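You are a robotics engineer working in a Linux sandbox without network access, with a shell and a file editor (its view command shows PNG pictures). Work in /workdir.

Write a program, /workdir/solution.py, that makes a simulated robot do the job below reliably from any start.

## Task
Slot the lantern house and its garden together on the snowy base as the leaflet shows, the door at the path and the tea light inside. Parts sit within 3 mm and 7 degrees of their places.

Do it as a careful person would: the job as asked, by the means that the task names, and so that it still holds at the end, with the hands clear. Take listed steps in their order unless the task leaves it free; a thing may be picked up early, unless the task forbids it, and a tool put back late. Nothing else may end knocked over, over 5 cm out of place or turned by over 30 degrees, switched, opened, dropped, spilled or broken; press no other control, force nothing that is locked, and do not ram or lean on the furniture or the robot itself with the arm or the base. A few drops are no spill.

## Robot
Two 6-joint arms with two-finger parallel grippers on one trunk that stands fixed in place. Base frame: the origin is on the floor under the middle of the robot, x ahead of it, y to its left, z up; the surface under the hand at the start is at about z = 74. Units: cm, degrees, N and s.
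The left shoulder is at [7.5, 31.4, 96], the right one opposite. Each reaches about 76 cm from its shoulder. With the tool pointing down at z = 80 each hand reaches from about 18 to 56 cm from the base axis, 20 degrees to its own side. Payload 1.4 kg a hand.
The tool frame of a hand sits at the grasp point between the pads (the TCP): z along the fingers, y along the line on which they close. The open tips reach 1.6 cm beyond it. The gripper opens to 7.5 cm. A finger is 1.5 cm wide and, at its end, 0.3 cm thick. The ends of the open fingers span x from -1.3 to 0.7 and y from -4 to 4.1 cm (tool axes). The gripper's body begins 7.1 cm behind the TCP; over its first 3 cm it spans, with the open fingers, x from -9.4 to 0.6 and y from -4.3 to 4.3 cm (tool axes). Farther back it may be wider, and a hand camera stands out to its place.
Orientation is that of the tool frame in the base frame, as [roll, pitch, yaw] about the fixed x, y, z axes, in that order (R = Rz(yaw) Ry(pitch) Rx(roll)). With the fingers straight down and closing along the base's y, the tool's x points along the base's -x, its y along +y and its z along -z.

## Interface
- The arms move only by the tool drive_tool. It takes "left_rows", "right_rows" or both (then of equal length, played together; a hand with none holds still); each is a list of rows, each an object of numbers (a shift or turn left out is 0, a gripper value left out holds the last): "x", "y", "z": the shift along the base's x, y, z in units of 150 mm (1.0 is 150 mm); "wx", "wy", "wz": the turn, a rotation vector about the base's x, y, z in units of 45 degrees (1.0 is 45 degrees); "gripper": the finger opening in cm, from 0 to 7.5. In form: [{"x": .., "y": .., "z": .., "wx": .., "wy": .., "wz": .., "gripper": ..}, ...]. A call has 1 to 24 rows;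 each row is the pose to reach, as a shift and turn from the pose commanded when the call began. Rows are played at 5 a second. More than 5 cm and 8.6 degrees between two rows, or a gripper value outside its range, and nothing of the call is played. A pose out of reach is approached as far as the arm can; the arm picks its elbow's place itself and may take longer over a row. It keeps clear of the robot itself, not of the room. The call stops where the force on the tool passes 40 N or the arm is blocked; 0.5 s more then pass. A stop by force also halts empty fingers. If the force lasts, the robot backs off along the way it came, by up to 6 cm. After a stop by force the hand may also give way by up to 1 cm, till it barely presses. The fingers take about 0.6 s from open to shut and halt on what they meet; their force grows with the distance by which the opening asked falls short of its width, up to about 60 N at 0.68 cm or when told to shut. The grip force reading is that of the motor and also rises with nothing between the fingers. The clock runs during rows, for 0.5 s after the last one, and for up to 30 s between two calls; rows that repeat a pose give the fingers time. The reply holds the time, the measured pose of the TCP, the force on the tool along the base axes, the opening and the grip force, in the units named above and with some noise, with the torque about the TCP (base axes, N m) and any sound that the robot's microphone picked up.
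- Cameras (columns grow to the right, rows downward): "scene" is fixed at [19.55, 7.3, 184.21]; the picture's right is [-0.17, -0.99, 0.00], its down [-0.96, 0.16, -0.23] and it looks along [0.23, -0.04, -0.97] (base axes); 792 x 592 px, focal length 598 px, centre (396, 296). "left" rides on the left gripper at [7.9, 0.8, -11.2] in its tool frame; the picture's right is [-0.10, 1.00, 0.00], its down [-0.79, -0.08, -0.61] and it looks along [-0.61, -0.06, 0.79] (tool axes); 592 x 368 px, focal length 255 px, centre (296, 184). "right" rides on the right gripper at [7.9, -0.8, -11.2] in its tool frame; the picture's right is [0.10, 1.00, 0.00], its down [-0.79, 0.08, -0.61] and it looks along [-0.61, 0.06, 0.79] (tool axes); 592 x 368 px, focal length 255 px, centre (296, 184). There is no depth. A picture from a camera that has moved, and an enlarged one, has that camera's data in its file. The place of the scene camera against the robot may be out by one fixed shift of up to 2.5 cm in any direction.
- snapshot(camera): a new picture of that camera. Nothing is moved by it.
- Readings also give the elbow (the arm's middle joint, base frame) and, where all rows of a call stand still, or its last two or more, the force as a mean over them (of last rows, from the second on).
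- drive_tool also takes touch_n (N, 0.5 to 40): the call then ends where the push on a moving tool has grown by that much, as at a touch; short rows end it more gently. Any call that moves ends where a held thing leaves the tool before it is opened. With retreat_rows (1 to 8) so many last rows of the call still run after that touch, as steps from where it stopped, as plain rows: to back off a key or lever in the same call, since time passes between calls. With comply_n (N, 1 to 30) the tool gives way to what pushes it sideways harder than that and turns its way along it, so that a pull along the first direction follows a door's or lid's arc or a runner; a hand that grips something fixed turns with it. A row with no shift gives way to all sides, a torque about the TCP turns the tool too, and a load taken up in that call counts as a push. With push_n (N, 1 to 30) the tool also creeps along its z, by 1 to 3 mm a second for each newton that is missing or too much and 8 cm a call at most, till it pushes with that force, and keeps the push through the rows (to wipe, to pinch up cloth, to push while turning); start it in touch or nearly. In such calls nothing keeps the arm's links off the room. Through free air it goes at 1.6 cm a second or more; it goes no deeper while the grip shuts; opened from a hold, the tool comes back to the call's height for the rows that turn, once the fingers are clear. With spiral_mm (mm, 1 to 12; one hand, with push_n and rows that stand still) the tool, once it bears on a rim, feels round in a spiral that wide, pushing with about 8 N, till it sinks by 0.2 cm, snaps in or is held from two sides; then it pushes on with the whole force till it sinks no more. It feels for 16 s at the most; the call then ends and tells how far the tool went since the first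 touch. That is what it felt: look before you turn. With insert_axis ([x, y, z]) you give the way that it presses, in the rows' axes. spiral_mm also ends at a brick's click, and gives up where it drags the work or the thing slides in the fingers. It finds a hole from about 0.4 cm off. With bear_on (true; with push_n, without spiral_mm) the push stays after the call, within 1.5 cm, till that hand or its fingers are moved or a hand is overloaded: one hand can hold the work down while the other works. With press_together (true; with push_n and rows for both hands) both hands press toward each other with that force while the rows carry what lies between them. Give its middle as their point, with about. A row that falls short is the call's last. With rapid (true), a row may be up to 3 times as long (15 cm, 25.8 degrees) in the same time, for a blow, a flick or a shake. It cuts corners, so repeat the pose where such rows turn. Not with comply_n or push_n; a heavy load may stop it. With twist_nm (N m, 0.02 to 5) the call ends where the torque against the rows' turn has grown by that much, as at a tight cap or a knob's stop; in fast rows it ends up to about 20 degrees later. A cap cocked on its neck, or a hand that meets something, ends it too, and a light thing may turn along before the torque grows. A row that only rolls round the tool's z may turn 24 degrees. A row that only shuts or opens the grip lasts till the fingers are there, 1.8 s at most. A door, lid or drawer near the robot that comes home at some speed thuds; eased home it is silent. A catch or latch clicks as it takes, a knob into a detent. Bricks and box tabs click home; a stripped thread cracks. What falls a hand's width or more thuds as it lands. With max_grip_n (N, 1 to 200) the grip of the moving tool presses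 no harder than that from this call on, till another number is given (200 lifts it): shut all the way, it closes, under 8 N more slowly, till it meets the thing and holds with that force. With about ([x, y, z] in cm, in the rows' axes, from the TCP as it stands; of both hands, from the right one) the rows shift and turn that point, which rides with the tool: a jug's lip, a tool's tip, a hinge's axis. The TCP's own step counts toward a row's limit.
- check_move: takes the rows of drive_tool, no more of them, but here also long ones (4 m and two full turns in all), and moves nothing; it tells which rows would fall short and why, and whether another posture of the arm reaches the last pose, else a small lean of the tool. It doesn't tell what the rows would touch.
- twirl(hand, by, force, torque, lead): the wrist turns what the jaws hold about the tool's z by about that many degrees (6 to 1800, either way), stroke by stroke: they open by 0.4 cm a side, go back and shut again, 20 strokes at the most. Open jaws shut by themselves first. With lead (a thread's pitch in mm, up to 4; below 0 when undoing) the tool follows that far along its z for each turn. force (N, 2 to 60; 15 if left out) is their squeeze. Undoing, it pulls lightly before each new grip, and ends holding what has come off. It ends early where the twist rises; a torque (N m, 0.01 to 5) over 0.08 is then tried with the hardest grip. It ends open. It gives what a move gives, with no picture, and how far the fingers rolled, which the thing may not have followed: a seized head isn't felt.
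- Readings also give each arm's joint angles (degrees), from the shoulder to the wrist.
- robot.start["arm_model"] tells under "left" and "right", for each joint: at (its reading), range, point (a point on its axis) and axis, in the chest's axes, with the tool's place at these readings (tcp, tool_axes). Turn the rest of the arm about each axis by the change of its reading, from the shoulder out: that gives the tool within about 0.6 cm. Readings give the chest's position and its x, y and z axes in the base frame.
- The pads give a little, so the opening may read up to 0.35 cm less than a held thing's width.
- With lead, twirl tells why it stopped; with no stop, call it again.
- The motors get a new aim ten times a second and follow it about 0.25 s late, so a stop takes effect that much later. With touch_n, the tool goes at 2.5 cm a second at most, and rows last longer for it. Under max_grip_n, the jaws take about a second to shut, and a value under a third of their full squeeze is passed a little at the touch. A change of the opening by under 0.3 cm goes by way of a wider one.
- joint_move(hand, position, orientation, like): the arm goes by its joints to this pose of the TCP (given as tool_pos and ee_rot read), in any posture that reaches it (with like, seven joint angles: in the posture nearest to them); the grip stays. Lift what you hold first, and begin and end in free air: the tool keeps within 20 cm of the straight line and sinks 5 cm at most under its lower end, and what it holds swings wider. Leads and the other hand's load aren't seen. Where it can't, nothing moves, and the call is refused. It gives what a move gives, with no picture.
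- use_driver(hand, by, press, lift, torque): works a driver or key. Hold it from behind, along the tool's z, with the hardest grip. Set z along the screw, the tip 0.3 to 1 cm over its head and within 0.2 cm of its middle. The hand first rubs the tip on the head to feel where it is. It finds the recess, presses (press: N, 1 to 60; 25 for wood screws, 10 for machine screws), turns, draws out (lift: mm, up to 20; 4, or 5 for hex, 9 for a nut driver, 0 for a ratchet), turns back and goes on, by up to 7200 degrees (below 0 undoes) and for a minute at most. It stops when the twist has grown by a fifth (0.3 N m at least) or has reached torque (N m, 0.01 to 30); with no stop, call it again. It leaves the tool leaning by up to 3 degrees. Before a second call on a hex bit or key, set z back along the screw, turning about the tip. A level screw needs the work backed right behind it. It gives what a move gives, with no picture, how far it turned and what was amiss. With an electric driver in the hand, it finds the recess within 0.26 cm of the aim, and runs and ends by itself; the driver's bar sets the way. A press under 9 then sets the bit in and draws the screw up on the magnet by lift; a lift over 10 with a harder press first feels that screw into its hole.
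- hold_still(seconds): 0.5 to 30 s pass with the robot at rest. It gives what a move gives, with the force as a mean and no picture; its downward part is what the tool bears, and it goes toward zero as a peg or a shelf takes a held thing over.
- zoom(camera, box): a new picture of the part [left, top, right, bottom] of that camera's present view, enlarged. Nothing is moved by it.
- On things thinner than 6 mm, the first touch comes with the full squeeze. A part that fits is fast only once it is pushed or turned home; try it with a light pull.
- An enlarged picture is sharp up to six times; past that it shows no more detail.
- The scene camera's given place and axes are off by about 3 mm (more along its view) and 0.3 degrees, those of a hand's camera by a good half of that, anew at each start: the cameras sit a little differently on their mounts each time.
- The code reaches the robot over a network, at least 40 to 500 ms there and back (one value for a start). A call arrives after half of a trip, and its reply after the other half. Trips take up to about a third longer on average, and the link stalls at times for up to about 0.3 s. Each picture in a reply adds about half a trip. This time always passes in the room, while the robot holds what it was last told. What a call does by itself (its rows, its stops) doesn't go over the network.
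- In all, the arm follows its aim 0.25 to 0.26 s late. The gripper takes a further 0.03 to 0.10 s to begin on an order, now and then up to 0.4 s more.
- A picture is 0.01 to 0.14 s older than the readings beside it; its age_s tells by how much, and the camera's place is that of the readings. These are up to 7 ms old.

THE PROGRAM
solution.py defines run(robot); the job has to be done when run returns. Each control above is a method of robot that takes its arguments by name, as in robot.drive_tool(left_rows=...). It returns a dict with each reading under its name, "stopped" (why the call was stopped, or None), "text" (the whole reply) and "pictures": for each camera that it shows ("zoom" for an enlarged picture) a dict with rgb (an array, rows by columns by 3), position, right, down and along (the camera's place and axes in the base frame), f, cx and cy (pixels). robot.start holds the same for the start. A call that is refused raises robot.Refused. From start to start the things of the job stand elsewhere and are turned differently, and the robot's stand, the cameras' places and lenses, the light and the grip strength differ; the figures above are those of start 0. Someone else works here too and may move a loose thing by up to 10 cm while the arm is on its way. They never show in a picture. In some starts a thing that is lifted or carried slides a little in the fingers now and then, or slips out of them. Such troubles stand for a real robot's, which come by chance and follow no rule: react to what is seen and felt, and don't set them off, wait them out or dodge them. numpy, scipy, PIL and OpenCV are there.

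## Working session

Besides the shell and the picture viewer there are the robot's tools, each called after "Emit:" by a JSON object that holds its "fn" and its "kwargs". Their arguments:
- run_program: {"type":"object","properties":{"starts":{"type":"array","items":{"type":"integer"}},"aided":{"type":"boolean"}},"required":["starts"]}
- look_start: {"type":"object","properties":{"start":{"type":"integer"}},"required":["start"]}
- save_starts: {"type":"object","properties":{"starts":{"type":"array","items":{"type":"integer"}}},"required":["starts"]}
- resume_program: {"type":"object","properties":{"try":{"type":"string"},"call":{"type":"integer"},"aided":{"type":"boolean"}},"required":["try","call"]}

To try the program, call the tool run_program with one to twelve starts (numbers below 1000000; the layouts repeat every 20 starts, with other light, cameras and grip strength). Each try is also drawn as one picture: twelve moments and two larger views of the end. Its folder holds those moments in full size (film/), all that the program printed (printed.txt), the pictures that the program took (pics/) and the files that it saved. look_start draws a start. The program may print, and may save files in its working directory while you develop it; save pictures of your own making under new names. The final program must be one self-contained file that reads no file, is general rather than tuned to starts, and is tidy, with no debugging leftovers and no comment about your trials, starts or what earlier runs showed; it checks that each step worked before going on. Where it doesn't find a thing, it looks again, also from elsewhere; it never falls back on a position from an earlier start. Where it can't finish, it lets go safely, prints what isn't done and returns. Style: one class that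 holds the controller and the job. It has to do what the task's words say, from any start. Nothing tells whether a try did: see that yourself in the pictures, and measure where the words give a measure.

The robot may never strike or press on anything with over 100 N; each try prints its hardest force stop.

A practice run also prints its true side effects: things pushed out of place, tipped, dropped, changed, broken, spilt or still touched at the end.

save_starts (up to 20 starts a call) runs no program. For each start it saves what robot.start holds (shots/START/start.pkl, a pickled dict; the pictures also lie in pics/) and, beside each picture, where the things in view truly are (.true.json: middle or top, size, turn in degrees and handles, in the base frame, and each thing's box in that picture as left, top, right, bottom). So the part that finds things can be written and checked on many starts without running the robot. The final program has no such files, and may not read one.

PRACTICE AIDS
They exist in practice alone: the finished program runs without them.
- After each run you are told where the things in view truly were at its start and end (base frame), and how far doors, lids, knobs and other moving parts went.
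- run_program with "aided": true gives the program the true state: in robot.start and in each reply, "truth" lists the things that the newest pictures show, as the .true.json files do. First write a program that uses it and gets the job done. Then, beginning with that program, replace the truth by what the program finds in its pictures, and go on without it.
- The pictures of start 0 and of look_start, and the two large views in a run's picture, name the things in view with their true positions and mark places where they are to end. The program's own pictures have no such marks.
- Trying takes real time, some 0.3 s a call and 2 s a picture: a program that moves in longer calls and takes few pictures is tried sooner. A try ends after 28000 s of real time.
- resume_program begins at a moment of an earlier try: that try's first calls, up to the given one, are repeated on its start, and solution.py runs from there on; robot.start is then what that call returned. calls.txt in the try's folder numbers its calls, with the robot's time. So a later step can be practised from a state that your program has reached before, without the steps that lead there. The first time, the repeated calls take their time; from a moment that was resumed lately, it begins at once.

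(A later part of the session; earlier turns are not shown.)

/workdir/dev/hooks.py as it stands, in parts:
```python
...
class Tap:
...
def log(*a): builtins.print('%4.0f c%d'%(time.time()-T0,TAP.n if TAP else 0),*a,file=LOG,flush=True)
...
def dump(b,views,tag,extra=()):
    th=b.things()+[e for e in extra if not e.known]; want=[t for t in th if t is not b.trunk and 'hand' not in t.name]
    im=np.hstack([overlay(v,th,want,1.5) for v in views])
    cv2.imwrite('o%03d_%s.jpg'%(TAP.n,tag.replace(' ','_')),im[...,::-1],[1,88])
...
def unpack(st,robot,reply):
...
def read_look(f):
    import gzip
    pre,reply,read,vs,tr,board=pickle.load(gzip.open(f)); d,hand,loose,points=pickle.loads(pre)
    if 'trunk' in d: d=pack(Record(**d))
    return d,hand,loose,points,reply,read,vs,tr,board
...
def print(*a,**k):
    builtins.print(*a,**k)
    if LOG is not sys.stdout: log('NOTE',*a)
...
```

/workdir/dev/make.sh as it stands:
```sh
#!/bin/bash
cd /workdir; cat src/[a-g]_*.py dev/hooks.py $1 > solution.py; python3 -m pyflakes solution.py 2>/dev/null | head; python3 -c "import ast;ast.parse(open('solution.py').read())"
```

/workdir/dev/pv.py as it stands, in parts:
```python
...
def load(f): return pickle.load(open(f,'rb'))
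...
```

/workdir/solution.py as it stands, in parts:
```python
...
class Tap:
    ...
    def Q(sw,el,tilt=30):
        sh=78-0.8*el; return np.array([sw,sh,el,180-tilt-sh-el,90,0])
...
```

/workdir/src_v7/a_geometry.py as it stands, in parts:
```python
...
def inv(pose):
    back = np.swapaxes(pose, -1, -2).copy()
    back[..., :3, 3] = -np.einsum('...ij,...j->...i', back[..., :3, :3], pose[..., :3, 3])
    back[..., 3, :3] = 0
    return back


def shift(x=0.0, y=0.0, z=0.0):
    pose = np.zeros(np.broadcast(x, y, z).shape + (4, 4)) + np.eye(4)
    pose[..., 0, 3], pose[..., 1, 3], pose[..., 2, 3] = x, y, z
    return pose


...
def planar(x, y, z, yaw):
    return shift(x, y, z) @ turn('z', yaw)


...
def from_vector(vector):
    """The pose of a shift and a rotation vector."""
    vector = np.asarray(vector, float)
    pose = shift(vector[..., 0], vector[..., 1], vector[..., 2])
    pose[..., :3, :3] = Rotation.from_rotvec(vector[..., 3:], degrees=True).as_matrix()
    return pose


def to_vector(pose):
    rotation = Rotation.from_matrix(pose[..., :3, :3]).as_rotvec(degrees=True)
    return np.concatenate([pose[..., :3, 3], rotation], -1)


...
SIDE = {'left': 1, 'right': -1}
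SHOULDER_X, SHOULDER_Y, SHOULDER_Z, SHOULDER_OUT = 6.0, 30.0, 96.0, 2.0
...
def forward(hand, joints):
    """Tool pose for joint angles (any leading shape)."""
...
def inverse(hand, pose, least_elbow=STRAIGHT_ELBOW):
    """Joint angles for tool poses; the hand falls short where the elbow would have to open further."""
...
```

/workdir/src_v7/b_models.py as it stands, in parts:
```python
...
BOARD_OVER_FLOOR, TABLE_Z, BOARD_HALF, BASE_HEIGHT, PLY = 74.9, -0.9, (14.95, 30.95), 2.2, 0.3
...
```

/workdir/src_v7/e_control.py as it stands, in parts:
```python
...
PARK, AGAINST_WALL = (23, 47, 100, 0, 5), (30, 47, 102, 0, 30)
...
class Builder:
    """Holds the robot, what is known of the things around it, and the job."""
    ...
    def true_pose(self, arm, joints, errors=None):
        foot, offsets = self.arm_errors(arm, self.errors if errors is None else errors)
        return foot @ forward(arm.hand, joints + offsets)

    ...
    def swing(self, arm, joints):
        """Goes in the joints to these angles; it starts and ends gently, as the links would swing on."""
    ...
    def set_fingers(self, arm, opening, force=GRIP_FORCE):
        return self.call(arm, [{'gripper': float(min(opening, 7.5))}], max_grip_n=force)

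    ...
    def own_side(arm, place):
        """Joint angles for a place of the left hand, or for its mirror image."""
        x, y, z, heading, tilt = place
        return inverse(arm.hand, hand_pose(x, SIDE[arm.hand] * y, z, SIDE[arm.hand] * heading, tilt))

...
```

```bash
cd /workdir; grep -E " c5(0[5-9]|1[0-3]) " runs/027_start109/log.txt | tr -s ' ' | cut -c1-170; cat > dev/run_osc.py <<'E'

def run(robot):
    global TAP
    TAP=Tap(robot); b=Builder(TAP); arm=b.arms[0]
    for a in b.arms: b.swing(a, np.r_[b.own_side(a, PARK)[0], inverse(a.hand, a.command)[1:]])
    b.set_fingers(arm,2.5)
    q0=np.array([-0.7,68.3,38.1,47.8,90.28,6.87]); q1=np.array([-0.67,55.28,26.,62.99,90.29,6.89]); q2=np.array([18.59,29.43,52.18,67.98,70.74,-28.91])
    def shake(tag,cam):
        builtins.print(tag,b.reply['clock'],b.reply['left_joint angles'],b.reply['text'][-200:].replace('\n',' | ') if 0 else '')
        for i in range(7):
            p=TAP.snapshot(camera=cam)['pictures'][cam]; builtins.print('   ',TAP.n,p['position'],p['along'],p['age_s'])
    b.swing(arm,q2)
    for cam in ('left','scene'):
        b.swing(arm,q1); shake('out',cam); b.swing(arm,q2); shake('back',cam)
    b.swing(arm,q1)
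    for i in range(4):
        r=TAP.hold_still(seconds=0.5); builtins.print(r['clock'],r['left_joint angles'],r['left_tool_pos'],r['left_force'])
E
bash dev/make.sh dev/run_osc.py
```

```text
1348 c505 look left True [-0.01 -0.03 0.06 -0.06 0. -0.01] board 0.81/792
1348 c505 roof 0.84/653 [-0. 0. -0. 0.01 0.01 0.02] err [ 0. 0.01 -0.05] yaw -59.8/-59.5 tilt 0.1/1
1351 c506 feel left 0.11 F [0.5, 1.0, 1.5]
1353 c507 feel left 0.06 F [0.0, -0.7, 0.0]
1359 c511 look right True [ 0.11 -0.06 0.07 -0.05 0.09 -0.16] board 0.90/444
1359 c511 base 1.00/62 [-0.01 -0.05 0. 0. 0. -0.13] err [0.06 0.01 0.05] yaw -60.0/-60.5 tilt 0.0/0
1359 c511 roof 0.85/422 [ 0.07 0.05 0. 0.57 -0.13 0.35] err [ 0.02 -0.03 -0.01] yaw -59.5/-59.5 tilt 0.6/0
1364 c513 look left True [-0.01 -0.04 -0. -0.01 0.03 0.04] board 0.83/591
1364 c513 roof 0.84/427 [-0.01 -0.06 0. -0.58 0. 0.01] err [-0.01 -0.03 -0.01] yaw -59.5/-59.5 tilt 0.1/0
1364 c513 released roof [ 0.06 0.03 0. -0.01 -0.13 0.49] 0.84/427 SITS
1364 c513 STEP chimney roof left 5.7 [ 0. 0. 3.35 0. -30. 0. ] w 2.6
```

Emit:
{"fn": "run_program", "kwargs": {"starts": [109], "aided": true}}

```text
start 109: the program ran to its end; ended at 39 s after 41 calls; force stops 0; side effects: none; picture: runs/031_start109/film.png
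truly, at the start (base frame, cm): snowy base middle [62.0, 10.7, 76.2], turned 91.0 degrees; battery tea light middle [64.4, 37.6, 76.6], turned 113.0 degrees; door wall middle [40.1, 29.4, 78.2], turned -86.0 degrees; window wall middle [45.6, 29.7, 78.2], turned -86.0 degrees; gable wall middle [45.4, -8.3, 79.5], turned 4.0 degrees; gable wall middle [45.8, -13.5, 79.5], turned 4.0 degrees; folded roof middle [63.8, -10.9, 78.3], turned 104.0 degrees; chimney middle [44.8, 20.5, 76.9], turned -23.0 degrees; tabbed tree half middle [50.8, 34.6, 78.8], turned -86.0 degrees; pointed tree half middle [44.1, -19.2, 79.0], turned 4.0 degrees; tabbed tree half middle [51.3, 26.1, 78.8], turned -86.0 degrees; pointed tree half middle [52.6, -18.6, 79.0], turned 4.0 degrees; picket fence middle [56.8, 34.4, 76.8], turned -86.0 degrees; snowman middle [57.3, 26.0, 78.1], turned -86.0 degrees
truly, at the end (base frame, cm): snowy base middle [62.0, 10.7, 76.2], turned 91.0 degrees; battery tea light middle [64.4, 37.6, 76.6], turned 113.0 degrees; door wall middle [40.1, 29.4, 78.2], turned -86.0 degrees; window wall middle [45.6, 29.7, 78.2], turned -86.0 degrees; gable wall middle [45.4, -8.3, 79.5], turned 4.0 degrees; gable wall middle [45.8, -13.5, 79.5], turned 4.0 degrees; folded roof middle [63.8, -10.9, 78.3], turned 104.0 degrees; chimney middle [44.8, 20.5, 76.9], turned -23.0 degrees; tabbed tree half middle [50.8, 34.6, 78.8], turned -86.0 degrees; pointed tree half middle [44.1, -19.2, 79.0], turned 4.0 degrees; tabbed tree half middle [51.3, 26.1, 78.8], turned -86.0 degrees; pointed tree half middle [52.6, -18.6, 79.0], turned 4.0 degrees; picket fence middle [56.8, 34.4, 76.8], turned -86.0 degrees; snowman middle [57.3, 26.0, 78.1], turned -86.0 degrees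; teal project board middle [53.4, 8.7, 74.9], turned -86.0 degrees; lantern house leaflet middle [86.5, 8.6, 87.3], turned -76.0 degrees
out 14.9 [-0.6, 56.7, 0.0, 23.8, 64.5, 90.2, 6.7] 
    6 [ 50.52  29.89 102.96] [ 0.96  0.03 -0.29] 0.042
    7 [ 50.52  29.89 102.97] [ 0.96  0.03 -0.29] 0.035
    8 [ 50.52  29.89 102.98] [ 0.96  0.03 -0.29] 0.019
    9 [ 50.51  29.89 102.98] [ 0.96  0.03 -0.29] 0.026
    10 [ 50.51  29.89 102.97] [ 0.96  0.03 -0.29] 0.033
    11 [ 50.51  29.89 102.85] [ 0.95  0.03 -0.3 ] 0.026
    12 [ 50.51  29.89 102.85] [ 0.95  0.03 -0.3 ] 0.043
back 19.8 [18.6, 29.3, 0.0, 53.0, 67.9, 70.9, -28.8] 
    14 [ 42.22  22.59 110.27] [ 0.53 -0.79 -0.3 ] 0.033
    15 [ 42.22  22.59 110.27] [ 0.53 -0.79 -0.3 ] 0.014
    16 [ 42.22  22.59 110.26] [ 0.53 -0.79 -0.3 ] 0.031
    17 [ 42.22  22.59 110.26] [ 0.53 -0.79 -0.3 ] 0.014
    18 [ 42.22  22.59 110.27] [ 0.53 -0.79 -0.3 ] 0.038
    19 [ 42.29  22.53 110.37] [ 0.53 -0.8  -0.29] 0.032
    20 [ 42.3   22.52 110.36] [ 0.53 -0.8  -0.29] 0.025
out 24.6 [-0.6, 55.6, 0.0, 24.7, 64.0, 90.1, 6.6] 
    22 [-56.16 136.33 121.55] [ 0.6  -0.78 -0.19] 0.04
    23 [-56.16 136.33 121.55] [ 0.6  -0.78 -0.19] 0.034
    24 [-56.16 136.33 121.55] [ 0.6  -0.78 -0.19] 0.018
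    25 [-56.16 136.33 121.55] [ 0.6  -0.78 -0.19] 0.034
    26 [-56.16 136.33 121.55] [ 0.6  -0.78 -0.19] 0.028
    27 [-56.16 136.33 121.55] [ 0.6  -0.78 -0.19] 0.018
    28 [-56.16 136.33 121.55] [ 0.6  -0.78 -0.19] 0.025
back 29.6 [18.7, 29.2, 0.0, 52.8, 67.6, 70.9, -28.7] 
    30 [-56.16 136.33 121.55] [ 0.6  -0.78 -0.19] 0.022
    31 [-56.16 136.33 121.55] [ 0.6  -0.78 -0.19] 0.039
    32 [-56.16 136.33 121.55] [ 0.6  -0.78 -0.19] 0.03
    33 [-56.16 136.33 121.55] [ 0.6  -0.78 -0.19] 0.023
    34 [-56.16 136.33 121.55] [ 0.6  -0.78 -0.19] 0.013
    35 [-56.16 136.33 121.55] [ 0.6  -0.78 -0.19] 0.027
    36 [-56.16 136.33 121.55] [ 0.6  -0.78 -0.19] 0.034
35.8 [-0.7, 56.3, 0.0, 24.0, 64.5, 90.0, 6.5] [63.38, 30.23, 98.51] [3.4, 0.4, 0.8]
36.9 [-0.7, 56.3, 0.0, 24.2, 64.5, 90.0, 6.5] [63.32, 30.24, 98.38] [4.1, 0.2, 1.1]
38.1 [-0.7, 56.3, 0.0, 24.3, 64.5, 90.0, 6.5] [63.32, 30.25, 98.38] [3.2, -0.5, 1.1]
39.2 [-0.7, 56.3, 0.0, 24.3, 64.5, 90.0, 6.5] [63.32, 30.25, 98.39] [2.6, -0.5, 0.8]
```

```bash
cd /workdir; ls runs/031_start109/pics | head -5; python3 - <<'E'
import cv2,glob,numpy as np
f=sorted(glob.glob('/workdir/runs/031_start109/pics/*.png')); print(len(f),[x[-14:] for x in f])
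L=[x for x in f if 'left' in x][-14:]; S=[x for x in f if 'scene' in x][-14:]
r=lambda x:cv2.resize(cv2.imread(x),(395,250))
cv2.imwrite('/tmp/m.png',np.vstack([np.hstack([r(A[i+k]) for i in (0,2,4,6)]) for A in (L,S) for k in (0,7)]))
E
```

```text
000_left.json
000_left.png
000_right.json
000_right.png
000_scene.json
31 ['s/000_left.png', '/000_right.png', '/000_scene.png', 's/008_left.png', 's/009_left.png', 's/010_left.png', 's/011_left.png', 's/012_left.png', 's/013_left.png', 's/015_left.png', 's/017_left.png', 's/018_left.png', 's/019_left.png', 's/020_left.png', 's/021_left.png', 's/022_left.png', 's/023_left.png', '/026_scene.png', '/027_scene.png', '/028_scene.png', '/029_scene.png', '/030_scene.png', '/031_scene.png', '/032_scene.png', '/034_scene.png', '/035_scene.png', '/036_scene.png', '/037_scene.png', '/038_scene.png', '/039_scene.png', '/040_scene.png']
```

View /tmp/m.png

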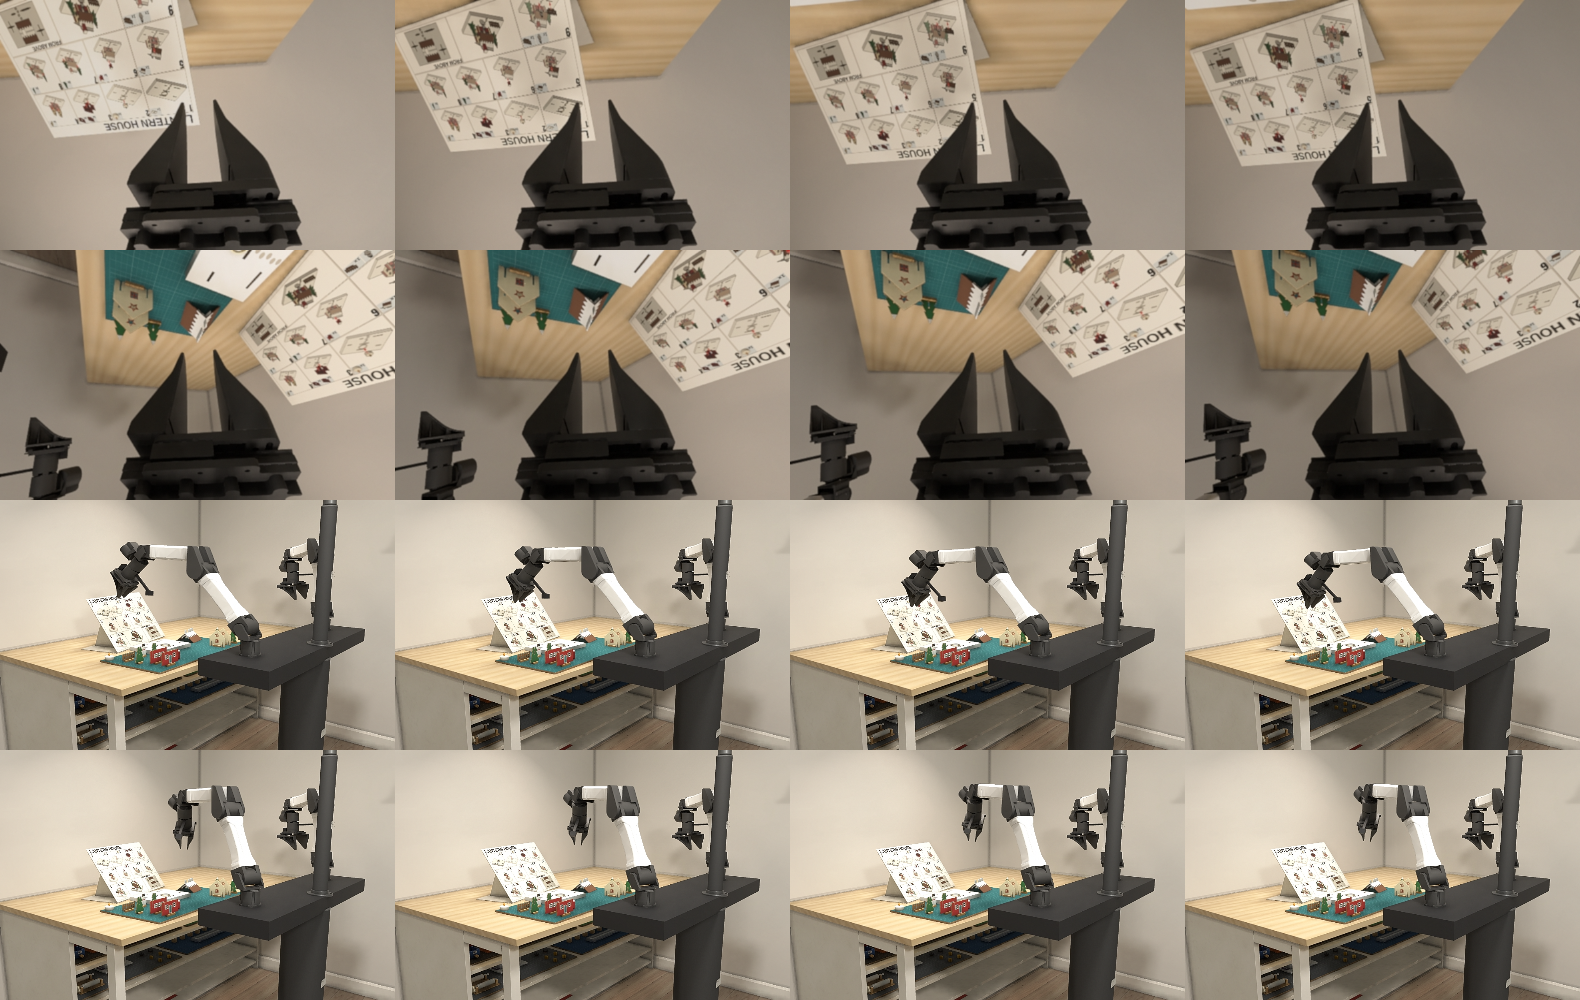

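```bash
cd /workdir; bash dev/make.sh; export OMP_NUM_THREADS=1; cat > dev/gather.py <<'E'
import sys,glob,re; sys.path.insert(0,'/workdir')
from dev.off import *
out={}
b=None
for run in sorted(glob.glob('/workdir/runs/027_*')):
    L={}
    for l in open(run+'/log.txt'):
        m=re.match(r'\s*\d+ c(\d+)\s+look (\w+) True \[(.*?)\] board ([\d.]+)/(\d+)',l)
        if m and float(m[4])>0.6 and int(m[5])>200: L[int(m[1])]=np.array(m[3].split(),float)
    for c,v in L.items():
        d,hand,loose,points,reply,read,vs,tr,board=read_look(run+'/l%03d.pk'%c)
        if b is None: b=unpack(d,None,reply)
        i=hand=='right'; arm=b.arms[i]
        p=b.true_pose(arm,inverse(hand,d['arms'][i]['read']),d['errors'])
        out.setdefault((run[-3:],hand),[]).append((c,inverse(hand,read),p@from_vector(v)))
pickle.dump(out,open('/tmp/poses.pk','wb')); print({k:len(v) for k,v in out.items()})
E
time python3 dev/gather.py
```

```text
{('100', 'left'): 78, ('100', 'right'): 70, ('101', 'left'): 97, ('101', 'right'): 91, ('104', 'left'): 119, ('104', 'right'): 92, ('109', 'left'): 201, ('109', 'right'): 144, ('112', 'left'): 110, ('112', 'right'): 108, ('113', 'left'): 109, ('113', 'right'): 98, ('114', 'left'): 115, ('114', 'right'): 114, ('115', 'left'): 107, ('115', 'right'): 93, ('116', 'left'): 105, ('116', 'right'): 75, ('117', 'left'): 131, ('117', 'right'): 81, ('118', 'left'): 114, ('118', 'right'): 98, ('119', 'left'): 117, ('119', 'right'): 101}
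real	0m7.946s
user	0m2.980s
sys	0m1.044s
```

```bash
cd /workdir; export OMP_NUM_THREADS=1; cat > dev/errfit.py <<'E'
import sys; sys.path.insert(0,'/workdir')
from dev.off import *
D=pickle.load(open('/tmp/poses.pk','rb'))
def jac(hand,q):
    P=forward(hand,q); Q=forward(hand,q[:,None]+0.01*np.eye(6))
    rot=Rotation.from_matrix((Q[...,:3,:3]@np.swapaxes(P[:,None,:3,:3],-1,-2)).reshape(-1,3,3)).as_rotvec(degrees=True).reshape(len(q),6,3)
    return np.swapaxes(np.concatenate([Q[...,:3,3]-P[:,None,:3,3],rot],-1)/0.01,1,2)
for (run,hand),L in D.items():
    L=[l for l in L if not(run=='115' and l[0]==643)]
    q=np.array([l[1] for l in L]); T=np.array([l[2] for l in L]); J=jac(hand,q); P=forward(hand,q)
    sh=shift(SHOULDER_X,SIDE[hand]*SHOULDER_Y,SHOULDER_Z)
    st=lambda x:planar(x[0]-45,x[1],-BOARD_OVER_FLOOR,x[2])
    def A(x): return st(x)@sh@from_vector(x[3:9])@inv(sh)@forward(hand,q+x[9:15])
    def Z(x): return st(x)@forward(hand,q+x[9:15])
    def B(x): return st(x)@forward(hand,q+x[9:15]+np.linalg.solve(J,np.broadcast_to(x[3:9],q.shape)[...,None])[...,0])
    def C(x): 
        e=np.c_[P[:,:3,:3]@x[3:6],P[:,:3,:3]@x[6:9]]
        return st(x)@forward(hand,q+x[9:15]+np.linalg.solve(J,e[...,None])[...,0])
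    s=''
    for f in (Z,A,B,C):
        res=lambda x:np.r_[(to_vector(inv(f(x))@T)/[.1,.1,.1,.25,.25,.25]).ravel(),x[3:]/5]
        r=least_squares(res,np.zeros(15),loss='soft_l1'); v=to_vector(inv(f(r.x))@T)
        s+=' %s %.2f/%.2f'%(f.__name__,np.sqrt((v[:,:3]**2).sum(1).mean()),np.sqrt((v[:,3:]**2).sum(1).mean()))
        if f is A: xa=r.x
    print(run,hand,'elbow min %.0f'%q[:,2].min(),s,np.round(xa[3:],1))
E
time python3 dev/errfit.py | tr -s ' '
```

```text
100 left elbow min 20 Z 0.11/0.43 A 0.10/0.29 B 0.11/0.30 C 0.09/0.37 [ 0. -0. -0.1 -0.1 -1. -0. 0. 1. -0.3 -0.6 1.1 1.8]
100 right elbow min 26 Z 0.20/0.37 A 0.11/0.25 B 0.18/0.25 C 0.18/0.37 [ 0. -0. 0. -0.1 -1.2 -0. -0. 1. 0.4 -0.5 -1.2 -1. ]
101 left elbow min 31 Z 0.19/0.28 A 0.12/0.18 B 0.15/0.18 C 0.18/0.29 [ 0. 0. 0.2 0.3 -0.7 -0. 0. 0.4 0.4 -3.8 -0. -0.2]
101 right elbow min 34 Z 0.20/0.39 A 0.13/0.23 B 0.17/0.23 C 0.17/0.39 [-0. -0. 0.2 -0.1 -1.1 0. -0. 0.8 0.6 -1.7 -0.1 3. ]
104 left elbow min 44 Z 0.18/0.49 A 0.11/0.24 B 0.15/0.23 C 0.16/0.42 [ 0. -0. -0.2 0.2 -1.2 -0. 0. 0.9 0.3 1.9 -2.2 2. ]
104 right elbow min 27 Z 0.18/0.41 A 0.13/0.28 B 0.16/0.28 C 0.18/0.42 [ 0. 0. -0.3 -0.1 -0.9 -0. -0. 0.7 -0. 2.5 1.5 1.3]
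109 left elbow min 27 Z 0.18/0.33 A 0.16/0.26 B 0.14/0.25 C 0.16/0.31 [-0. 0. 0.1 -0.2 -0.9 -0. 0. 0.9 -0.3 -4.6 1.3 -4.5]
109 right elbow min 30 Z 0.14/0.31 A 0.14/0.30 B 0.12/0.30 C 0.12/0.30 [ 0. -0. -0.3 0. -0.3 0. 0. 0.7 -0.4 3. 1.6 -2.1]
112 left elbow min 21 Z 0.22/0.39 A 0.14/0.25 B 0.16/0.23 C 0.19/0.34 [-0. 0. -0.5 0.2 -0.7 0. -0. 0.3 -0.1 3.6 -0.1 -1.2]
112 right elbow min 40 Z 0.20/0.42 A 0.12/0.31 B 0.16/0.31 C 0.16/0.40 [ 0. 0. -0.3 -0.2 -0.7 0. 0. 0.6 -0.1 2.3 0.2 0.4]
113 left elbow min 34 Z 0.21/0.41 A 0.11/0.22 B 0.16/0.22 C 0.16/0.31 [ 0. 0. 0.1 0.1 -1.2 -0. 0. 1. 0.5 -0.9 -0.7 -0.8]
113 right elbow min 26 Z 0.17/0.37 A 0.12/0.23 B 0.16/0.24 C 0.16/0.37 [-0. 0. -0. -0.1 -0.9 0. -0. 0.9 0.3 1.2 -1.3 1.7]
114 left elbow min 39 Z 2.54/0.72 A 2.52/0.50 B 2.51/0.49 C 2.53/0.71 [ 0. -0. -0.2 0.4 -1.2 -0. -0. 0.6 0.5 0.9 -0.5 2.5]
114 right elbow min 42 Z 1.62/0.57 A 1.59/0.36 B 1.61/0.37 C 1.62/0.55 [ 0. -0. -0.3 -0.4 -1.1 -0. -0. 0.7 0. 1.9 -1. 1.6]
115 left elbow min 53 Z 0.16/0.34 A 0.10/0.22 B 0.13/0.22 C 0.15/0.35 [ 0. 0. 0. 0.3 -0.6 0. -0. 0.5 0. 0.1 -0.6 -2.3]
115 right elbow min 23 Z 0.24/0.36 A 0.13/0.26 B 0.15/0.26 C 0.17/0.36 [-0. -0. -0.6 -0.3 -0.7 0. -0. 0.2 0.3 4.9 -1.4 -1.9]
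116 left elbow min 36 Z 0.23/0.53 A 0.14/0.23 B 0.19/0.23 C 0.20/0.49 [-0. 0. 0.1 0.3 -1.1 0. -0. 0.6 0.9 0.3 -1. -3.2]
116 right elbow min 38 Z 0.17/0.38 A 0.12/0.31 B 0.15/0.31 C 0.17/0.33 [ 0. 0. -0.1 -0.4 -0.5 0. -0. 0.5 0.5 3.3 -0.8 -1.3]
117 left elbow min 26 Z 0.16/0.38 A 0.12/0.27 B 0.14/0.27 C 0.16/0.36 [ 0. -0. -0.2 0.1 -0.7 -0. 0. 0.7 -0.3 1.9 -0.7 -1.1]
117 right elbow min 24 Z 0.15/0.28 A 0.12/0.25 B 0.14/0.23 C 0.13/0.26 [ 0. 0. -0. -0. -0.7 -0. -0. 0.9 -0.1 1.1 -1. -2.8]
118 left elbow min 30 Z 0.11/0.24 A 0.10/0.22 B 0.10/0.22 C 0.11/0.23 [-0. 0. -0. 0.1 -0.2 -0. 0. 0.3 -0.3 -0.4 -1.1 -3.5]
118 right elbow min 27 Z 0.15/0.28 A 0.12/0.22 B 0.13/0.22 C 0.14/0.28 [ 0. 0. -0.2 -0. -0.5 -0. -0. 0.6 -0.4 2.1 1.9 -1.1]
119 left elbow min 50 Z 0.17/0.54 A 0.10/0.40 B 0.10/0.38 C 0.13/0.31 [ 0. 0. 0.1 0. -0.9 -0. 0. 0.8 0.3 -0.8 0.5 -4.1]
119 right elbow min 24 Z 0.20/0.31 A 0.12/0.26 B 0.14/0.24 C 0.14/0.29 [-0. -0. -0.6 -0.3 -0.4 0. 0. 0.4 -0.8 4.7 -0.5 -0.5]
real	0m14.073s
user	0m14.029s
sys	0m0.036s
```

```bash
cd /workdir; grep -n "rows_through\|within_limits" src/*.py | cut -c1-150; grep -v "^ *[0-9]* c[0-9]* *[a-z ]* [01]\.[0-9]*/" runs/027_start114/log.txt | head -30 | tr -s ' ' | cut -c1-150
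```

```text
src/a_geometry.py:148:def rows_through(hand, joints):
src/e_control.py:78:    def within_limits(self, arm, poses):
src/e_control.py:137:        commands = rows_through(arm.hand, np.vstack([inverse(arm.hand, arm.command), joints]))
src/e_control.py:155:        return self.play(arm, self.within_limits(arm, between(start, goal, row_shares(start, goal, step, 3 * step))), **options)
src/e_control.py:160:        rows = np.arange(len(rows_through(arm.hand, [start, joints])) + 3)
src/e_control.py:207:        ends = np.array([self.aim(arm), self.true_pose(arm, self.within_limits(arm, goal))])
src/e_control.py:212:            over = self.within_limits(arm, raised(ends, np.maximum(level - heights, 0)))
src/e_control.py:213:            bypass = self.within_limits(arm, shift(ahead) @ self.true_pose(arm, over.mean(0)))
src/e_control.py:215:                                self.within_limits(arm, goal)])
src/f_handling.py:253:        self.play(arm, self.within_limits(arm, np.concatenate(way)))
src/f_handling.py:388:        self.play(arm, self.within_limits(arm, path @ inv(start) @ self.aim(arm)))
 13 c6 camera left [ 0.02 -0.01 -0.06 0.07 -0.13 -0.1 ] [0.87 0.89]
 20 c10 camera right [ 0.02 -0.11 0.2 0.01 0.08 0.15] [0.87 0.81]
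 20 c10 SURVEY 4
 31 c13 look left True [-1.24 -1.38 0.1 -0.06 1.13 -2.56] board 0.78/439
 36 c13 recognise base 1 [ 6.13 -0.05 1.4 ] 0.96/92 sure 1.16 err [-0.07 0.05 0.1 ] yaw 115.0/115.0 tilt 0.0/0 2.8s
 39 c14 twin base lead 358 0.89/354 err [ 0.01 -0. 0.03] yaw 115.0/115.0 tilt 0.1/0
 46 c15 recognise roof 2 [-6.37 21.57 3.51] 0.20/191 sure -0.07 err [-22.17 50.07 0.51] yaw 1.1/-15.0 tilt 1.1/5 4.4s
 53 c16 recognise roof 2 [ -7.5 -16.14 3.78] 0.26/242 sure 0.03 err [-23.3 12.36 0.78] yaw -74.3/-15.0 tilt 15.0/5 3.7s
 63 c17 recognise chimney 2 [ -6.07 -34.01 0.64] 0.77/101 sure 0.84 err [-0.17 0.49 0.24] yaw 17.9/-162.0 tilt 88.3/88 7.1s
 63 c17 released chimney [ -8.68 -32.1 -3.4 87.37 14.36 13.66] 0.77/101 not seated
 66 c18 twin chimney lead 7 0.73/77 err [0.1 0.34 0.28] yaw 91.5/-162.0 tilt 86.7/88
 68 c19 recognise tea light 2 [44.06 39.6 0.66] 0.17/77 sure 0.22 err [27.56 14.9 -0.64] yaw -28.8/-100.0 tilt 2.9/20 0.4s
 70 c20 recognise tea light 2 [2.32 0.24 4.35] 0.40/101 sure 0.27 err [-14.18 -24.46 3.05] yaw 3.1/-100.0 tilt 4.2/20 0.3s
 73 c21 recognise tea light 2 [ 2.88 -0.19 3.73] 0.46/75 sure 0.38 err [-13.62 -24.89 2.43] yaw 6.8/-100.0 tilt 3.0/20 0.6s
 86 c24 look right True [ 2.14 0.68 0.21 -0.59 1.42 4.54] board 0.92/392
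 97 c25 recognise roof 2 [-7.39 22.01 3.41] 0.18/307 sure -0.10 err [-23.19 50.51 0.41] yaw -95.5/-15.0 tilt 2.6/5 8.2s
 112 c26 recognise roof 2 [ -8.19 -20.64 3.12] 0.27/308 sure -0.02 err [-23.99 7.86 0.12] yaw -89.1/-15.0 tilt 4.5/5 11.4s
 116 c27 twin chimney lead 139 0.91/165 err [ 0.14 -0.02 -0.41] yaw -161.4/-162.0 tilt 88.9/88
 120 c28 recognise tea light 2 [ 43.17 -42.26 0.92] 0.14/77 sure 0.03 err [ 26.67 -66.96 -0.38] yaw 18.3/-100.0 tilt 12.3/20 1.2s
 123 c29 recognise tea light 2 [11.75 6.12 3.81] 0.21/55 sure 0.01 err [ -4.75 -18.58 2.51] yaw 6.0/-100.0 tilt 7.4/20 0.8s
 125 c30 recognise tea light 2 [17.02 51.29 0.94] 0.39/64 sure 0.38 err [ 0.52 26.59 -0.36] yaw -22.4/-100.0 tilt 25.0/20 0.8s
 134 c33 look left True [ 0.09 -0.36 -0.11 0.16 0.13 0.15] board 0.90/608
 149 c34 recognise roof 2 [ 15.68 -28.44 3.07] 0.86/471 sure 0.97 err [-0.12 0.06 0.07] yaw -14.5/-15.0 tilt 4.7/5 12.6s
 149 c34 released roof [ -29.42 0.73 -7.11 4.11 -4.28 -129.45] 0.86/471 not seated
 155 c35 twin roof lead 125 0.86/432 err [-0.08 0. 0.05] yaw -14.5/-15.0 tilt 4.7/5
 159 c36 recognise tea light 2 [16.21 24.6 1.79] 0.73/106 sure 0.69 err [-0.29 -0.1 0.49] yaw 5.2/-100.0 tilt 19.4/20 1.3s
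 162 c37 recognise tea light 2 [27.55 23.44 1.08] 0.30/95 sure 0.43 err [11.05 -1.26 -0.22] yaw -1.9/-100.0 tilt 7.7/20 1.0s
 165 c38 recognise tea light 2 [35.33 21.47 0.59] 0.35/61 sure 0.34 err [18.83 -3.23 -0.71] yaw -12.2/-100.0 tilt 1.7/20 1.2s
 176 c41 look right True [ 0.05 0.36 -0.17 -0.09 0.33 -0.24] board 0.94/557
 181 c42 recognise tea light 2 [16.08 23.9 1.86] 0.80/110 sure 0.73 err [-0.42 -0.8 0.56] yaw 6.2/-100.0 tilt 18.8/20 2.0s
```

```bash
cd /workdir; cat src/c_vision.py | sed -n '215,507p'
```

```text
    for item, pose in poses:
        item.pose = pose


def linearised(view, things, samples, freedoms):
    """How far each sample has moved across its edge, and the derivative by the frames' poses."""
    points, camera = placed(things, samples), world(view.camera)
    seen = apply(inv(camera), points)
    moved = ((to_pixels(view, seen) - samples.pixels) * samples.normal).sum(1)
    pull = np.c_[samples.normal, -(samples.normal * seen[:, :2]).sum(1) / seen[:, 2]] * (view.f / seen[:, 2:])
    columns = []
    for free in freedoms:
        pose = world(free.item) @ free.pivot
        way = pull @ camera[:3, :3].T @ pose[:3, :3]
        lever = np.radians(np.cross(apply(inv(pose), points), way))
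        columns.append(np.c_[way, lever] * carried(view, things, samples, free.item)[:, None])
    return moved, np.hstack(columns)


def refine(views, things, wanted, freedoms, reaches=(10, 4)):
    """Fits the free frames to the edges. Notes on each wanted thing the amount of its edges in view and the
    share that agree. Returns the covariance of the frames."""
    root = block_diag(*[free.root for free in freedoms])
    stiffness = np.linalg.inv(root @ root.T)
    for reach in reaches:
        sets = [(view, edge_samples(view, things, wanted)) for view in views]
        sets = [(view, samples, *edge_peaks(view, samples, reach)) for view, samples in sets if len(samples.owner)]
        for width in np.r_[np.geomspace(reach * 0.6, 1.0, 7), 1.0]:
            normal = stiffness
            gradient = -stiffness @ np.concatenate([to_vector(inv(free.expected) @ free.item.pose @ free.pivot)
                                                    for free in freedoms])
            agree, total = np.zeros(len(things)), np.zeros(len(things))
            for view, samples, offsets, merits in sets:
                moved, jacobian = linearised(view, things, samples, freedoms)
                noise = np.hypot(0.7, 0.012 * view.f / samples.depth)
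                loose = norm(jacobian @ root, axis=1)
                scale = np.hypot(noise, np.minimum(width, 2 * loose))[:, None]
                miss = offsets - moved[:, None]
                votes = merits ** 2 / (1 + (miss / scale) ** 2 / 2) ** 2
                best = votes.argmax(1)[:, None]
                miss, vote, merit = (np.take_along_axis(a, best, 1)[:, 0] for a in (miss, votes, merits))
                weight = vote * samples.weight / noise ** 2
                normal = normal + jacobian.T @ (jacobian * weight[:, None])
                gradient += jacobian.T @ (weight * miss)
                good = (merit > 0.25) & (abs(miss) < 1 + noise)
                agree += np.bincount(samples.owner, samples.weight * good, len(things))
                total += np.bincount(samples.owner, samples.weight, len(things))
            for free, change in zip(freedoms, np.linalg.solve(normal, gradient).reshape(-1, 6)):
                nudge(free, change)
    for item, good, amount in zip(things, agree, total):
        if among(item, wanted):
            item.share, item.amount = good / max(amount, 1e-6), amount
    return np.linalg.inv(normal)


def slopes(view, blur):
    if blur not in view.slopes:
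        smooth = cv2.GaussianBlur(view.image, (0, 0), blur)
        view.slopes[blur] = [np.ascontiguousarray(g * 2.5 * blur, np.float32) for g in np.gradient(smooth, axis=(1, 0))]
    return view.slopes[blur]


def search(view, things, wanted, free, count=500):
    """Moves one frame, within its freedom, to where the edges agree best. Returns their mean likeness."""
    samples = edge_samples(view, things, wanted)
    sign = carried(view, things, samples, free.item)
    chosen = RANDOM.permutation(np.flatnonzero(sign))
    chosen = chosen[np.argsort(-samples.weight[chosen] * RANDOM.uniform(0.2, 1, len(chosen)))[:240]]
    if len(chosen) < 6:
        return 0.0
    pose = world(free.item) @ free.pivot
    points, to_camera = apply(inv(pose), placed(things, samples)[chosen]), inv(world(view.camera)) @ pose
    normal, contrast = samples.normal[chosen].astype(np.float32), samples.contrast[chosen].astype(np.float32)
    jacobian = linearised(view, things, samples, [free])[1][chosen] @ free.root
    stretch, axes = np.linalg.eigh(jacobian.T @ jacobian / len(chosen))
    stretch = np.sqrt(np.maximum(stretch, 1e-9))
    width, best = stretch.max(), np.zeros((1, 6))
    while True:
        steps = RANDOM.normal(size=(count, 6)) * np.minimum(1, width / stretch) @ axes.T
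        steps[:len(best)] = 0
        tries = best[np.arange(count) % len(best)] + steps
        moves = from_vector(tries @ free.root.T)
        pixels = to_pixels(view, apply(to_camera @ (moves if sign[chosen[0]] > 0 else inv(moves)), points))
        across, down = slopes(view, 2.0 ** int(np.clip(np.log2(width / 2), 0, 3)))
        change = sample_image(across, pixels) * normal[:, :1] + sample_image(down, pixels) * normal[:, 1:]
        inside = ((pixels > 0) & (pixels < view.size)).all(-1)
        merit = np.where(inside, likeness(change, contrast, samples.either[chosen])[1], 0.12).mean(1)
        merit -= 0.002 * (tries ** 2).sum(1)
        best = tries[np.argsort(-merit)[:12]]
        if width < 2.5:
            nudge(free, free.root @ best[0])
            return merit.max()
        width /= 1.8


def colour_angle(a, b):
    cos = (a * np.asarray(b, float)).sum(-1) / (norm(a, axis=-1) * norm(b, axis=-1) + 1e-6)
    return np.arccos(np.clip(cos, -1, 1))


def balance(view):
    """The factors that give the board its usual colour."""
    rgb = view.rgb[::2, ::2].reshape(-1, 3)
    board = colour_angle(rgb, TEAL) < 0.12
    return TEAL / np.median(rgb[board], 0) if board.sum() > 200 else 1


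def balanced_colours(view):
    """Every other pixel with its colour."""
    rgb = cv2.resize(view.rgb, None, fx=0.5, fy=0.5, interpolation=cv2.INTER_AREA)
    pixels = np.indices(rgb.shape[:2])[::-1].reshape(2, -1).T * 2 + 1.0
    return pixels, rgb.reshape(-1, 3) * balance(view)


def spot_map(points, weights, cell=0.5, half=110):
    """Sums the weights on a level grid; returns it with the coordinate of each row and column."""
    edges = np.arange(-half, half + cell, cell)
    grid = np.histogram2d(points[:, 0], points[:, 1], (edges, edges), weights=weights)[0]
    return grid.astype(np.float32), edges[:-1] + cell / 2


def fit_board(view, free):
    """Moves the frame that carries the camera till the board's colour lies on the board and the table's beside it."""
    pixels, rgb = balanced_colours(view)
    size = view.size[::-1] // 2
    teal, oak = (ndimage.binary_opening(((colour_angle(rgb, colour) < limit) & (rgb.sum(1) > 120)).reshape(size),
                                        iterations=2) for colour, limit in ((TEAL, 0.12), (OAK, 0.07)))
    if teal.sum() < 1500:
        return
    hull = cv2.convexHull(np.argwhere(teal)[:, ::-1].astype(np.int32))
    inside = cv2.fillConvexPoly(np.zeros(size, np.uint8), hull, 1) > 0
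    outline = inside & ~ndimage.binary_erosion(inside)
    on_edge = ndimage.binary_dilation(teal) & ndimage.binary_dilation(oak & ~inside, iterations=4)
    pixels, on_edge, start = pixels[outline.ravel()], on_edge[outline], free.item.pose

    def misses(step):
        free.item.pose = start
        nudge(free, free.root @ step)
        outside = (abs(on_level(view, pixels, 0)[:, :2]) - BOARD_HALF).max(1)
        return np.r_[np.where(on_edge, outside, np.maximum(outside, 0)), 0.3 * step]

    rough = least_squares(misses, np.zeros(6), loss='soft_l1').x
    misses(least_squares(misses, rough, loss='cauchy', f_scale=0.4).x)


def colour_gap(a, b):
    """How unlike two colours are; shade counts for little."""
    return np.hypot(colour_angle(a, b), 0.1 * np.log((norm(a, axis=-1) + 1) / norm(b, axis=-1)))


def sightings(view, things, item):
    """Patches of the item's colours that the known things don't account for: their middles and their areas."""
    pixels, rgb = balanced_colours(view)
    own = np.min([colour_gap(rgb, HALF_SHADE * np.array(colour)) for colour in item.colours], 0)
    pixels, rgb, own = pixels[own < 0.12], rgb[own < 0.12], own[own < 0.12]
    _, owner, expected, _ = cast(view, things, pixels)
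    level, width = min(item.shape.size) / 2, max(item.shape.size) / 1.5
    points = on_level(view, pixels, level)[(own + 0.02 < colour_gap(rgb, expected)) & (owner < len(things))]
    grid, axis = spot_map(points, (2 * norm(points - world(view.camera)[:3, 3], axis=1) / view.f) ** 2)
    patch = (cv2.GaussianBlur(grid, (0, 0), width) - cv2.GaussianBlur(grid, (0, 0), 2 * width)) * 2 * np.pi * width ** 2
    peaks = np.argwhere((patch == ndimage.maximum_filter(patch, 7)) & (patch > 0.03 * width ** 2))
    return np.c_[axis[peaks], np.full(len(peaks), level)], patch[tuple(peaks.T)]


def middle(item):
    return apply(world(item), [item.shape.centre])[0]


def corners_of(item):
    return apply(world(item), item.shape.corners)


def resting(model, pose):
    """The shape turned as in the pose, with its middle over the origin and its lowest point on it."""
    return shift(*-apply(pose, [model.centre])[0, :2], -apply(pose, model.corners)[:, 2].min()) @ pose


def lying(item, spot, yaw, rest):
    """The item's pose when it rests on the ground with its middle over the spot."""
    return planar(*spot[:2], ground(np.asarray(spot)), yaw) @ resting(item.shape, rest)


def settled(item):
    """The pose into which the item falls when it is let go on level ground."""
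    turned = min((world(item) @ inv(rest) for rest in item.rests), key=tilt_of)
    return lying(item, middle(item), yaw_of(turned), inv(turned) @ world(item))


def upright_freedom(item, slide, rise, rock, spin):
    return freedom(item, [slide, slide, rise, rock, rock, spin], shift(*middle(item)))


def evidence(item):
    return item.amount * (2 * item.share - 1)


def colour_clue(view, things, model, spot):
    """The view round a spot, at five pixels a cm: how deep the known things lie, and how strongly each pixel speaks
    for each of the model's colours rather than for them, sharp and blurred."""
    half, distance = int(3 * max(model.size)) + 20, apply(inv(world(view.camera)), [spot])[0, 2]
    scale, middle_pixel = 5 * max(distance, 5) / view.f, project(view, [spot])[0]
    clue = Record(camera=view.camera, screens=view.screens, f=view.f * scale, centre=(view.centre - middle_pixel) * scale + half)
    grid = np.indices((2 * half, 2 * half))[::-1].transpose(1, 2, 0) + 0.5
    pixels = (grid - half) / scale + middle_pixel
    rgb = sample_image(view.rgb, pixels) * balance(view)
    depth, owner, expected, _ = (a.reshape(grid.shape[:2] + a.shape[1:]) for a in cast(clue, things, grid.reshape(-1, 2)))
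    shown = ((pixels > 0) & (pixels < view.size) & (abs(grid - half) < half - 1)).all(-1)
    known = ndimage.maximum_filter(np.exp(-(colour_gap(rgb, expected) / 0.09) ** 2), 3)
    own = np.exp(-(colour_gap(rgb, HALF_SHADE * model.dots.palette[:, None, None]) / 0.09) ** 2)
    odds = np.log((own + 0.05) / (known + 0.15)).clip(-1.5, 1.5).astype(np.float32) * (owner < len(things))
    clue.depth, clue.odds = np.where(shown, depth, 0), [ndimage.gaussian_filter(odds, (0, blur, blur)) for blur in (0, 2)]
    return clue


def colour_merit(clues, model, poses, rough=False):
    """For each pose, the odds summed over what is seen of the model, and that area."""
    some, total, area = slice(None, None, 1 + rough), 0, 0
    points, normals, tones = model.dots.points[some], model.dots.normals[some], model.dots.tones[some]
    for clue in clues:
        relative = inv(world(clue.camera)) @ poses
        x, y, z = relative[:, :3].transpose(1, 0, 2).astype(np.float32) @ np.c_[points, np.ones(len(points))].T.astype(np.float32)
        z = np.maximum(z, 1)
        column, row = ((at + clue.f * a / z).clip(0, len(clue.depth) - 1).astype(np.int16) for at, a in zip(clue.centre, (x, y)))
        facing = np.maximum(inv(relative)[:, :3, 3] @ normals.T - (points * normals).sum(1), 0)
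        weight = facing / z ** 3 * (z < clue.depth[row, column] + 0.4) * (clue.f / 5) ** 2 * model.dots.area * some.step
        total, area = total + (weight * clue.odds[rough][tones, row, column]).sum(1), area + weight.sum(1)
    return total, area


def likely_poses(clues, item, spot, floor):
    """A few poses near the spot, in any turn, in which the item covers what has its colours and keeps above the floor."""
    model, count = item.shape, 16000
    eye, centre = world(clues[-1].camera)[:3, 3], shift(*model.centre)
    rocks = from_vector(RANDOM.normal(size=(count, 6)) * RANDOM.choice([3, 12, 40, 200], (count, 1)) * [0, 0, 0, 1, 1, 0])
    turns = turn('z', RANDOM.uniform(0, 360, count)) @ rocks @ RANDOM.choice(item.rests, count) @ inv(centre)
    heights = ground(spot) + RANDOM.choice([0, 0, 0.8, BASE_HEIGHT], count) - apply(turns, model.corners)[..., 2].min(1)
    places = eye + np.outer((heights - eye[2]) / (spot[2] - eye[2]), spot - eye)
    poses = shift(*(places + RANDOM.normal(size=(count, 3)) * [1, 1, 0] * max(model.size) / 6).T) @ turns

    def merit(tries, rough):
        corners = apply(tries, model.corners)
        above = (corners[..., 2] - floor(corners)).min(1)
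        total, area = colour_merit(clues, model, tries, rough)
        return total - (area + 5) * np.maximum(0.1 * above, -above)

    merits = merit(poses, True)
    for keep, spread in ((300, 0.8), (200, 0.6), (100, 0.45), (60, 0.3), (40, 0.2), (30, 0.12)):
        steps = RANDOM.normal(size=(6000, 6)) * spread * np.repeat([1, 100 / max(model.size)], 3)
        steps[::6000 // keep] = 0
        tries = poses[np.argsort(-merits)[:keep], None] @ (centre @ from_vector(steps) @ inv(centre)).reshape(keep, -1, 4, 4)
        merits = merit(tries.reshape(-1, 4, 4), spread > 0.4).reshape(keep, -1)
        poses, merits = tries[np.arange(keep), merits.argmax(1)], merits.max(1)
    best = []
    for pose in poses[np.argsort(-merits)]:
        twins = apply(pose @ turn('z', np.array([0, 180 * item.flat])), model.skin)
        if all(norm(twins - apply(other, model.skin), axis=2).mean(1).min() > 0.7 for other in best):
            best.append(pose)
    return best[:8]


def recognise(views, clues, things, item, poses, rise, rock):
    """Tries the item near each of the poses and leaves it in the one that fits best, by edges and by colours.
    Returns how sure that is; at about 1 there is no doubt."""
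    slide, things, trials, fits = 0.25 + 0.1 * max(item.shape.size), things + [item], [], []
    for item.pose in poses:
        trials.append((search(views[-1], things, [item], upright_freedom(item, slide, rise, rock, 10), 200), item.pose))
    for _, item.pose in sorted(trials, key=lambda trial: -trial[0])[:5]:
        search(views[-1], things, [item], upright_freedom(item, slide / 3, rise, rock, 4), 300)
        refine(views, things, [item], [upright_freedom(item, 0.5, rise, rock, 5)], (6, 4))
        (merit,), (area,) = colour_merit(clues, item.shape, item.pose[None])
        fits.append((evidence(item) + 2 * merit, item.pose, item.share, item.amount, merit / (area + 1)))
    _, item.pose, item.share, item.amount, tint = max(fits, key=lambda fit: fit[0])
    return (item.share + 0.2 * min(tint, 1)) * (item.amount > 45)


def compare_twin(view, things, item):
    """Weighs the item's pose against the turned one that looks nearly the same, and keeps the likelier."""
    fits, start = [], item.pose
    for yaw in (0, item.twin):
        item.pose = start @ turn('z', yaw)
        search(view, things, [item], upright_freedom(item, 0.3, 0.15, 2, 3), 300)
        refine([view], things, [item], [upright_freedom(item, 0.4, 0.2, 2, 3)], (6, 4))
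        fits.append((evidence(item), item.pose, item.share, item.amount))
    lead = item.lead + fits[0][0] - fits[1][0]
    item.lead, (_, item.pose, item.share, item.amount) = abs(lead), fits[int(lead < 0)]


def zoom_box(view, points):
    """The part of the picture, in its own proportions, that holds the points."""
    pixels = project(view, points).clip(0, view.size)
    size = view.size * np.clip(((pixels.max(0) - pixels.min(0) + 16) / view.size).max(), 1 / 5.5, 0.6)
    corner = np.clip((pixels.max(0) + pixels.min(0) - size) / 2, 0, view.size - size)
    return [int(value) for value in (*corner, *(corner + size))]
```

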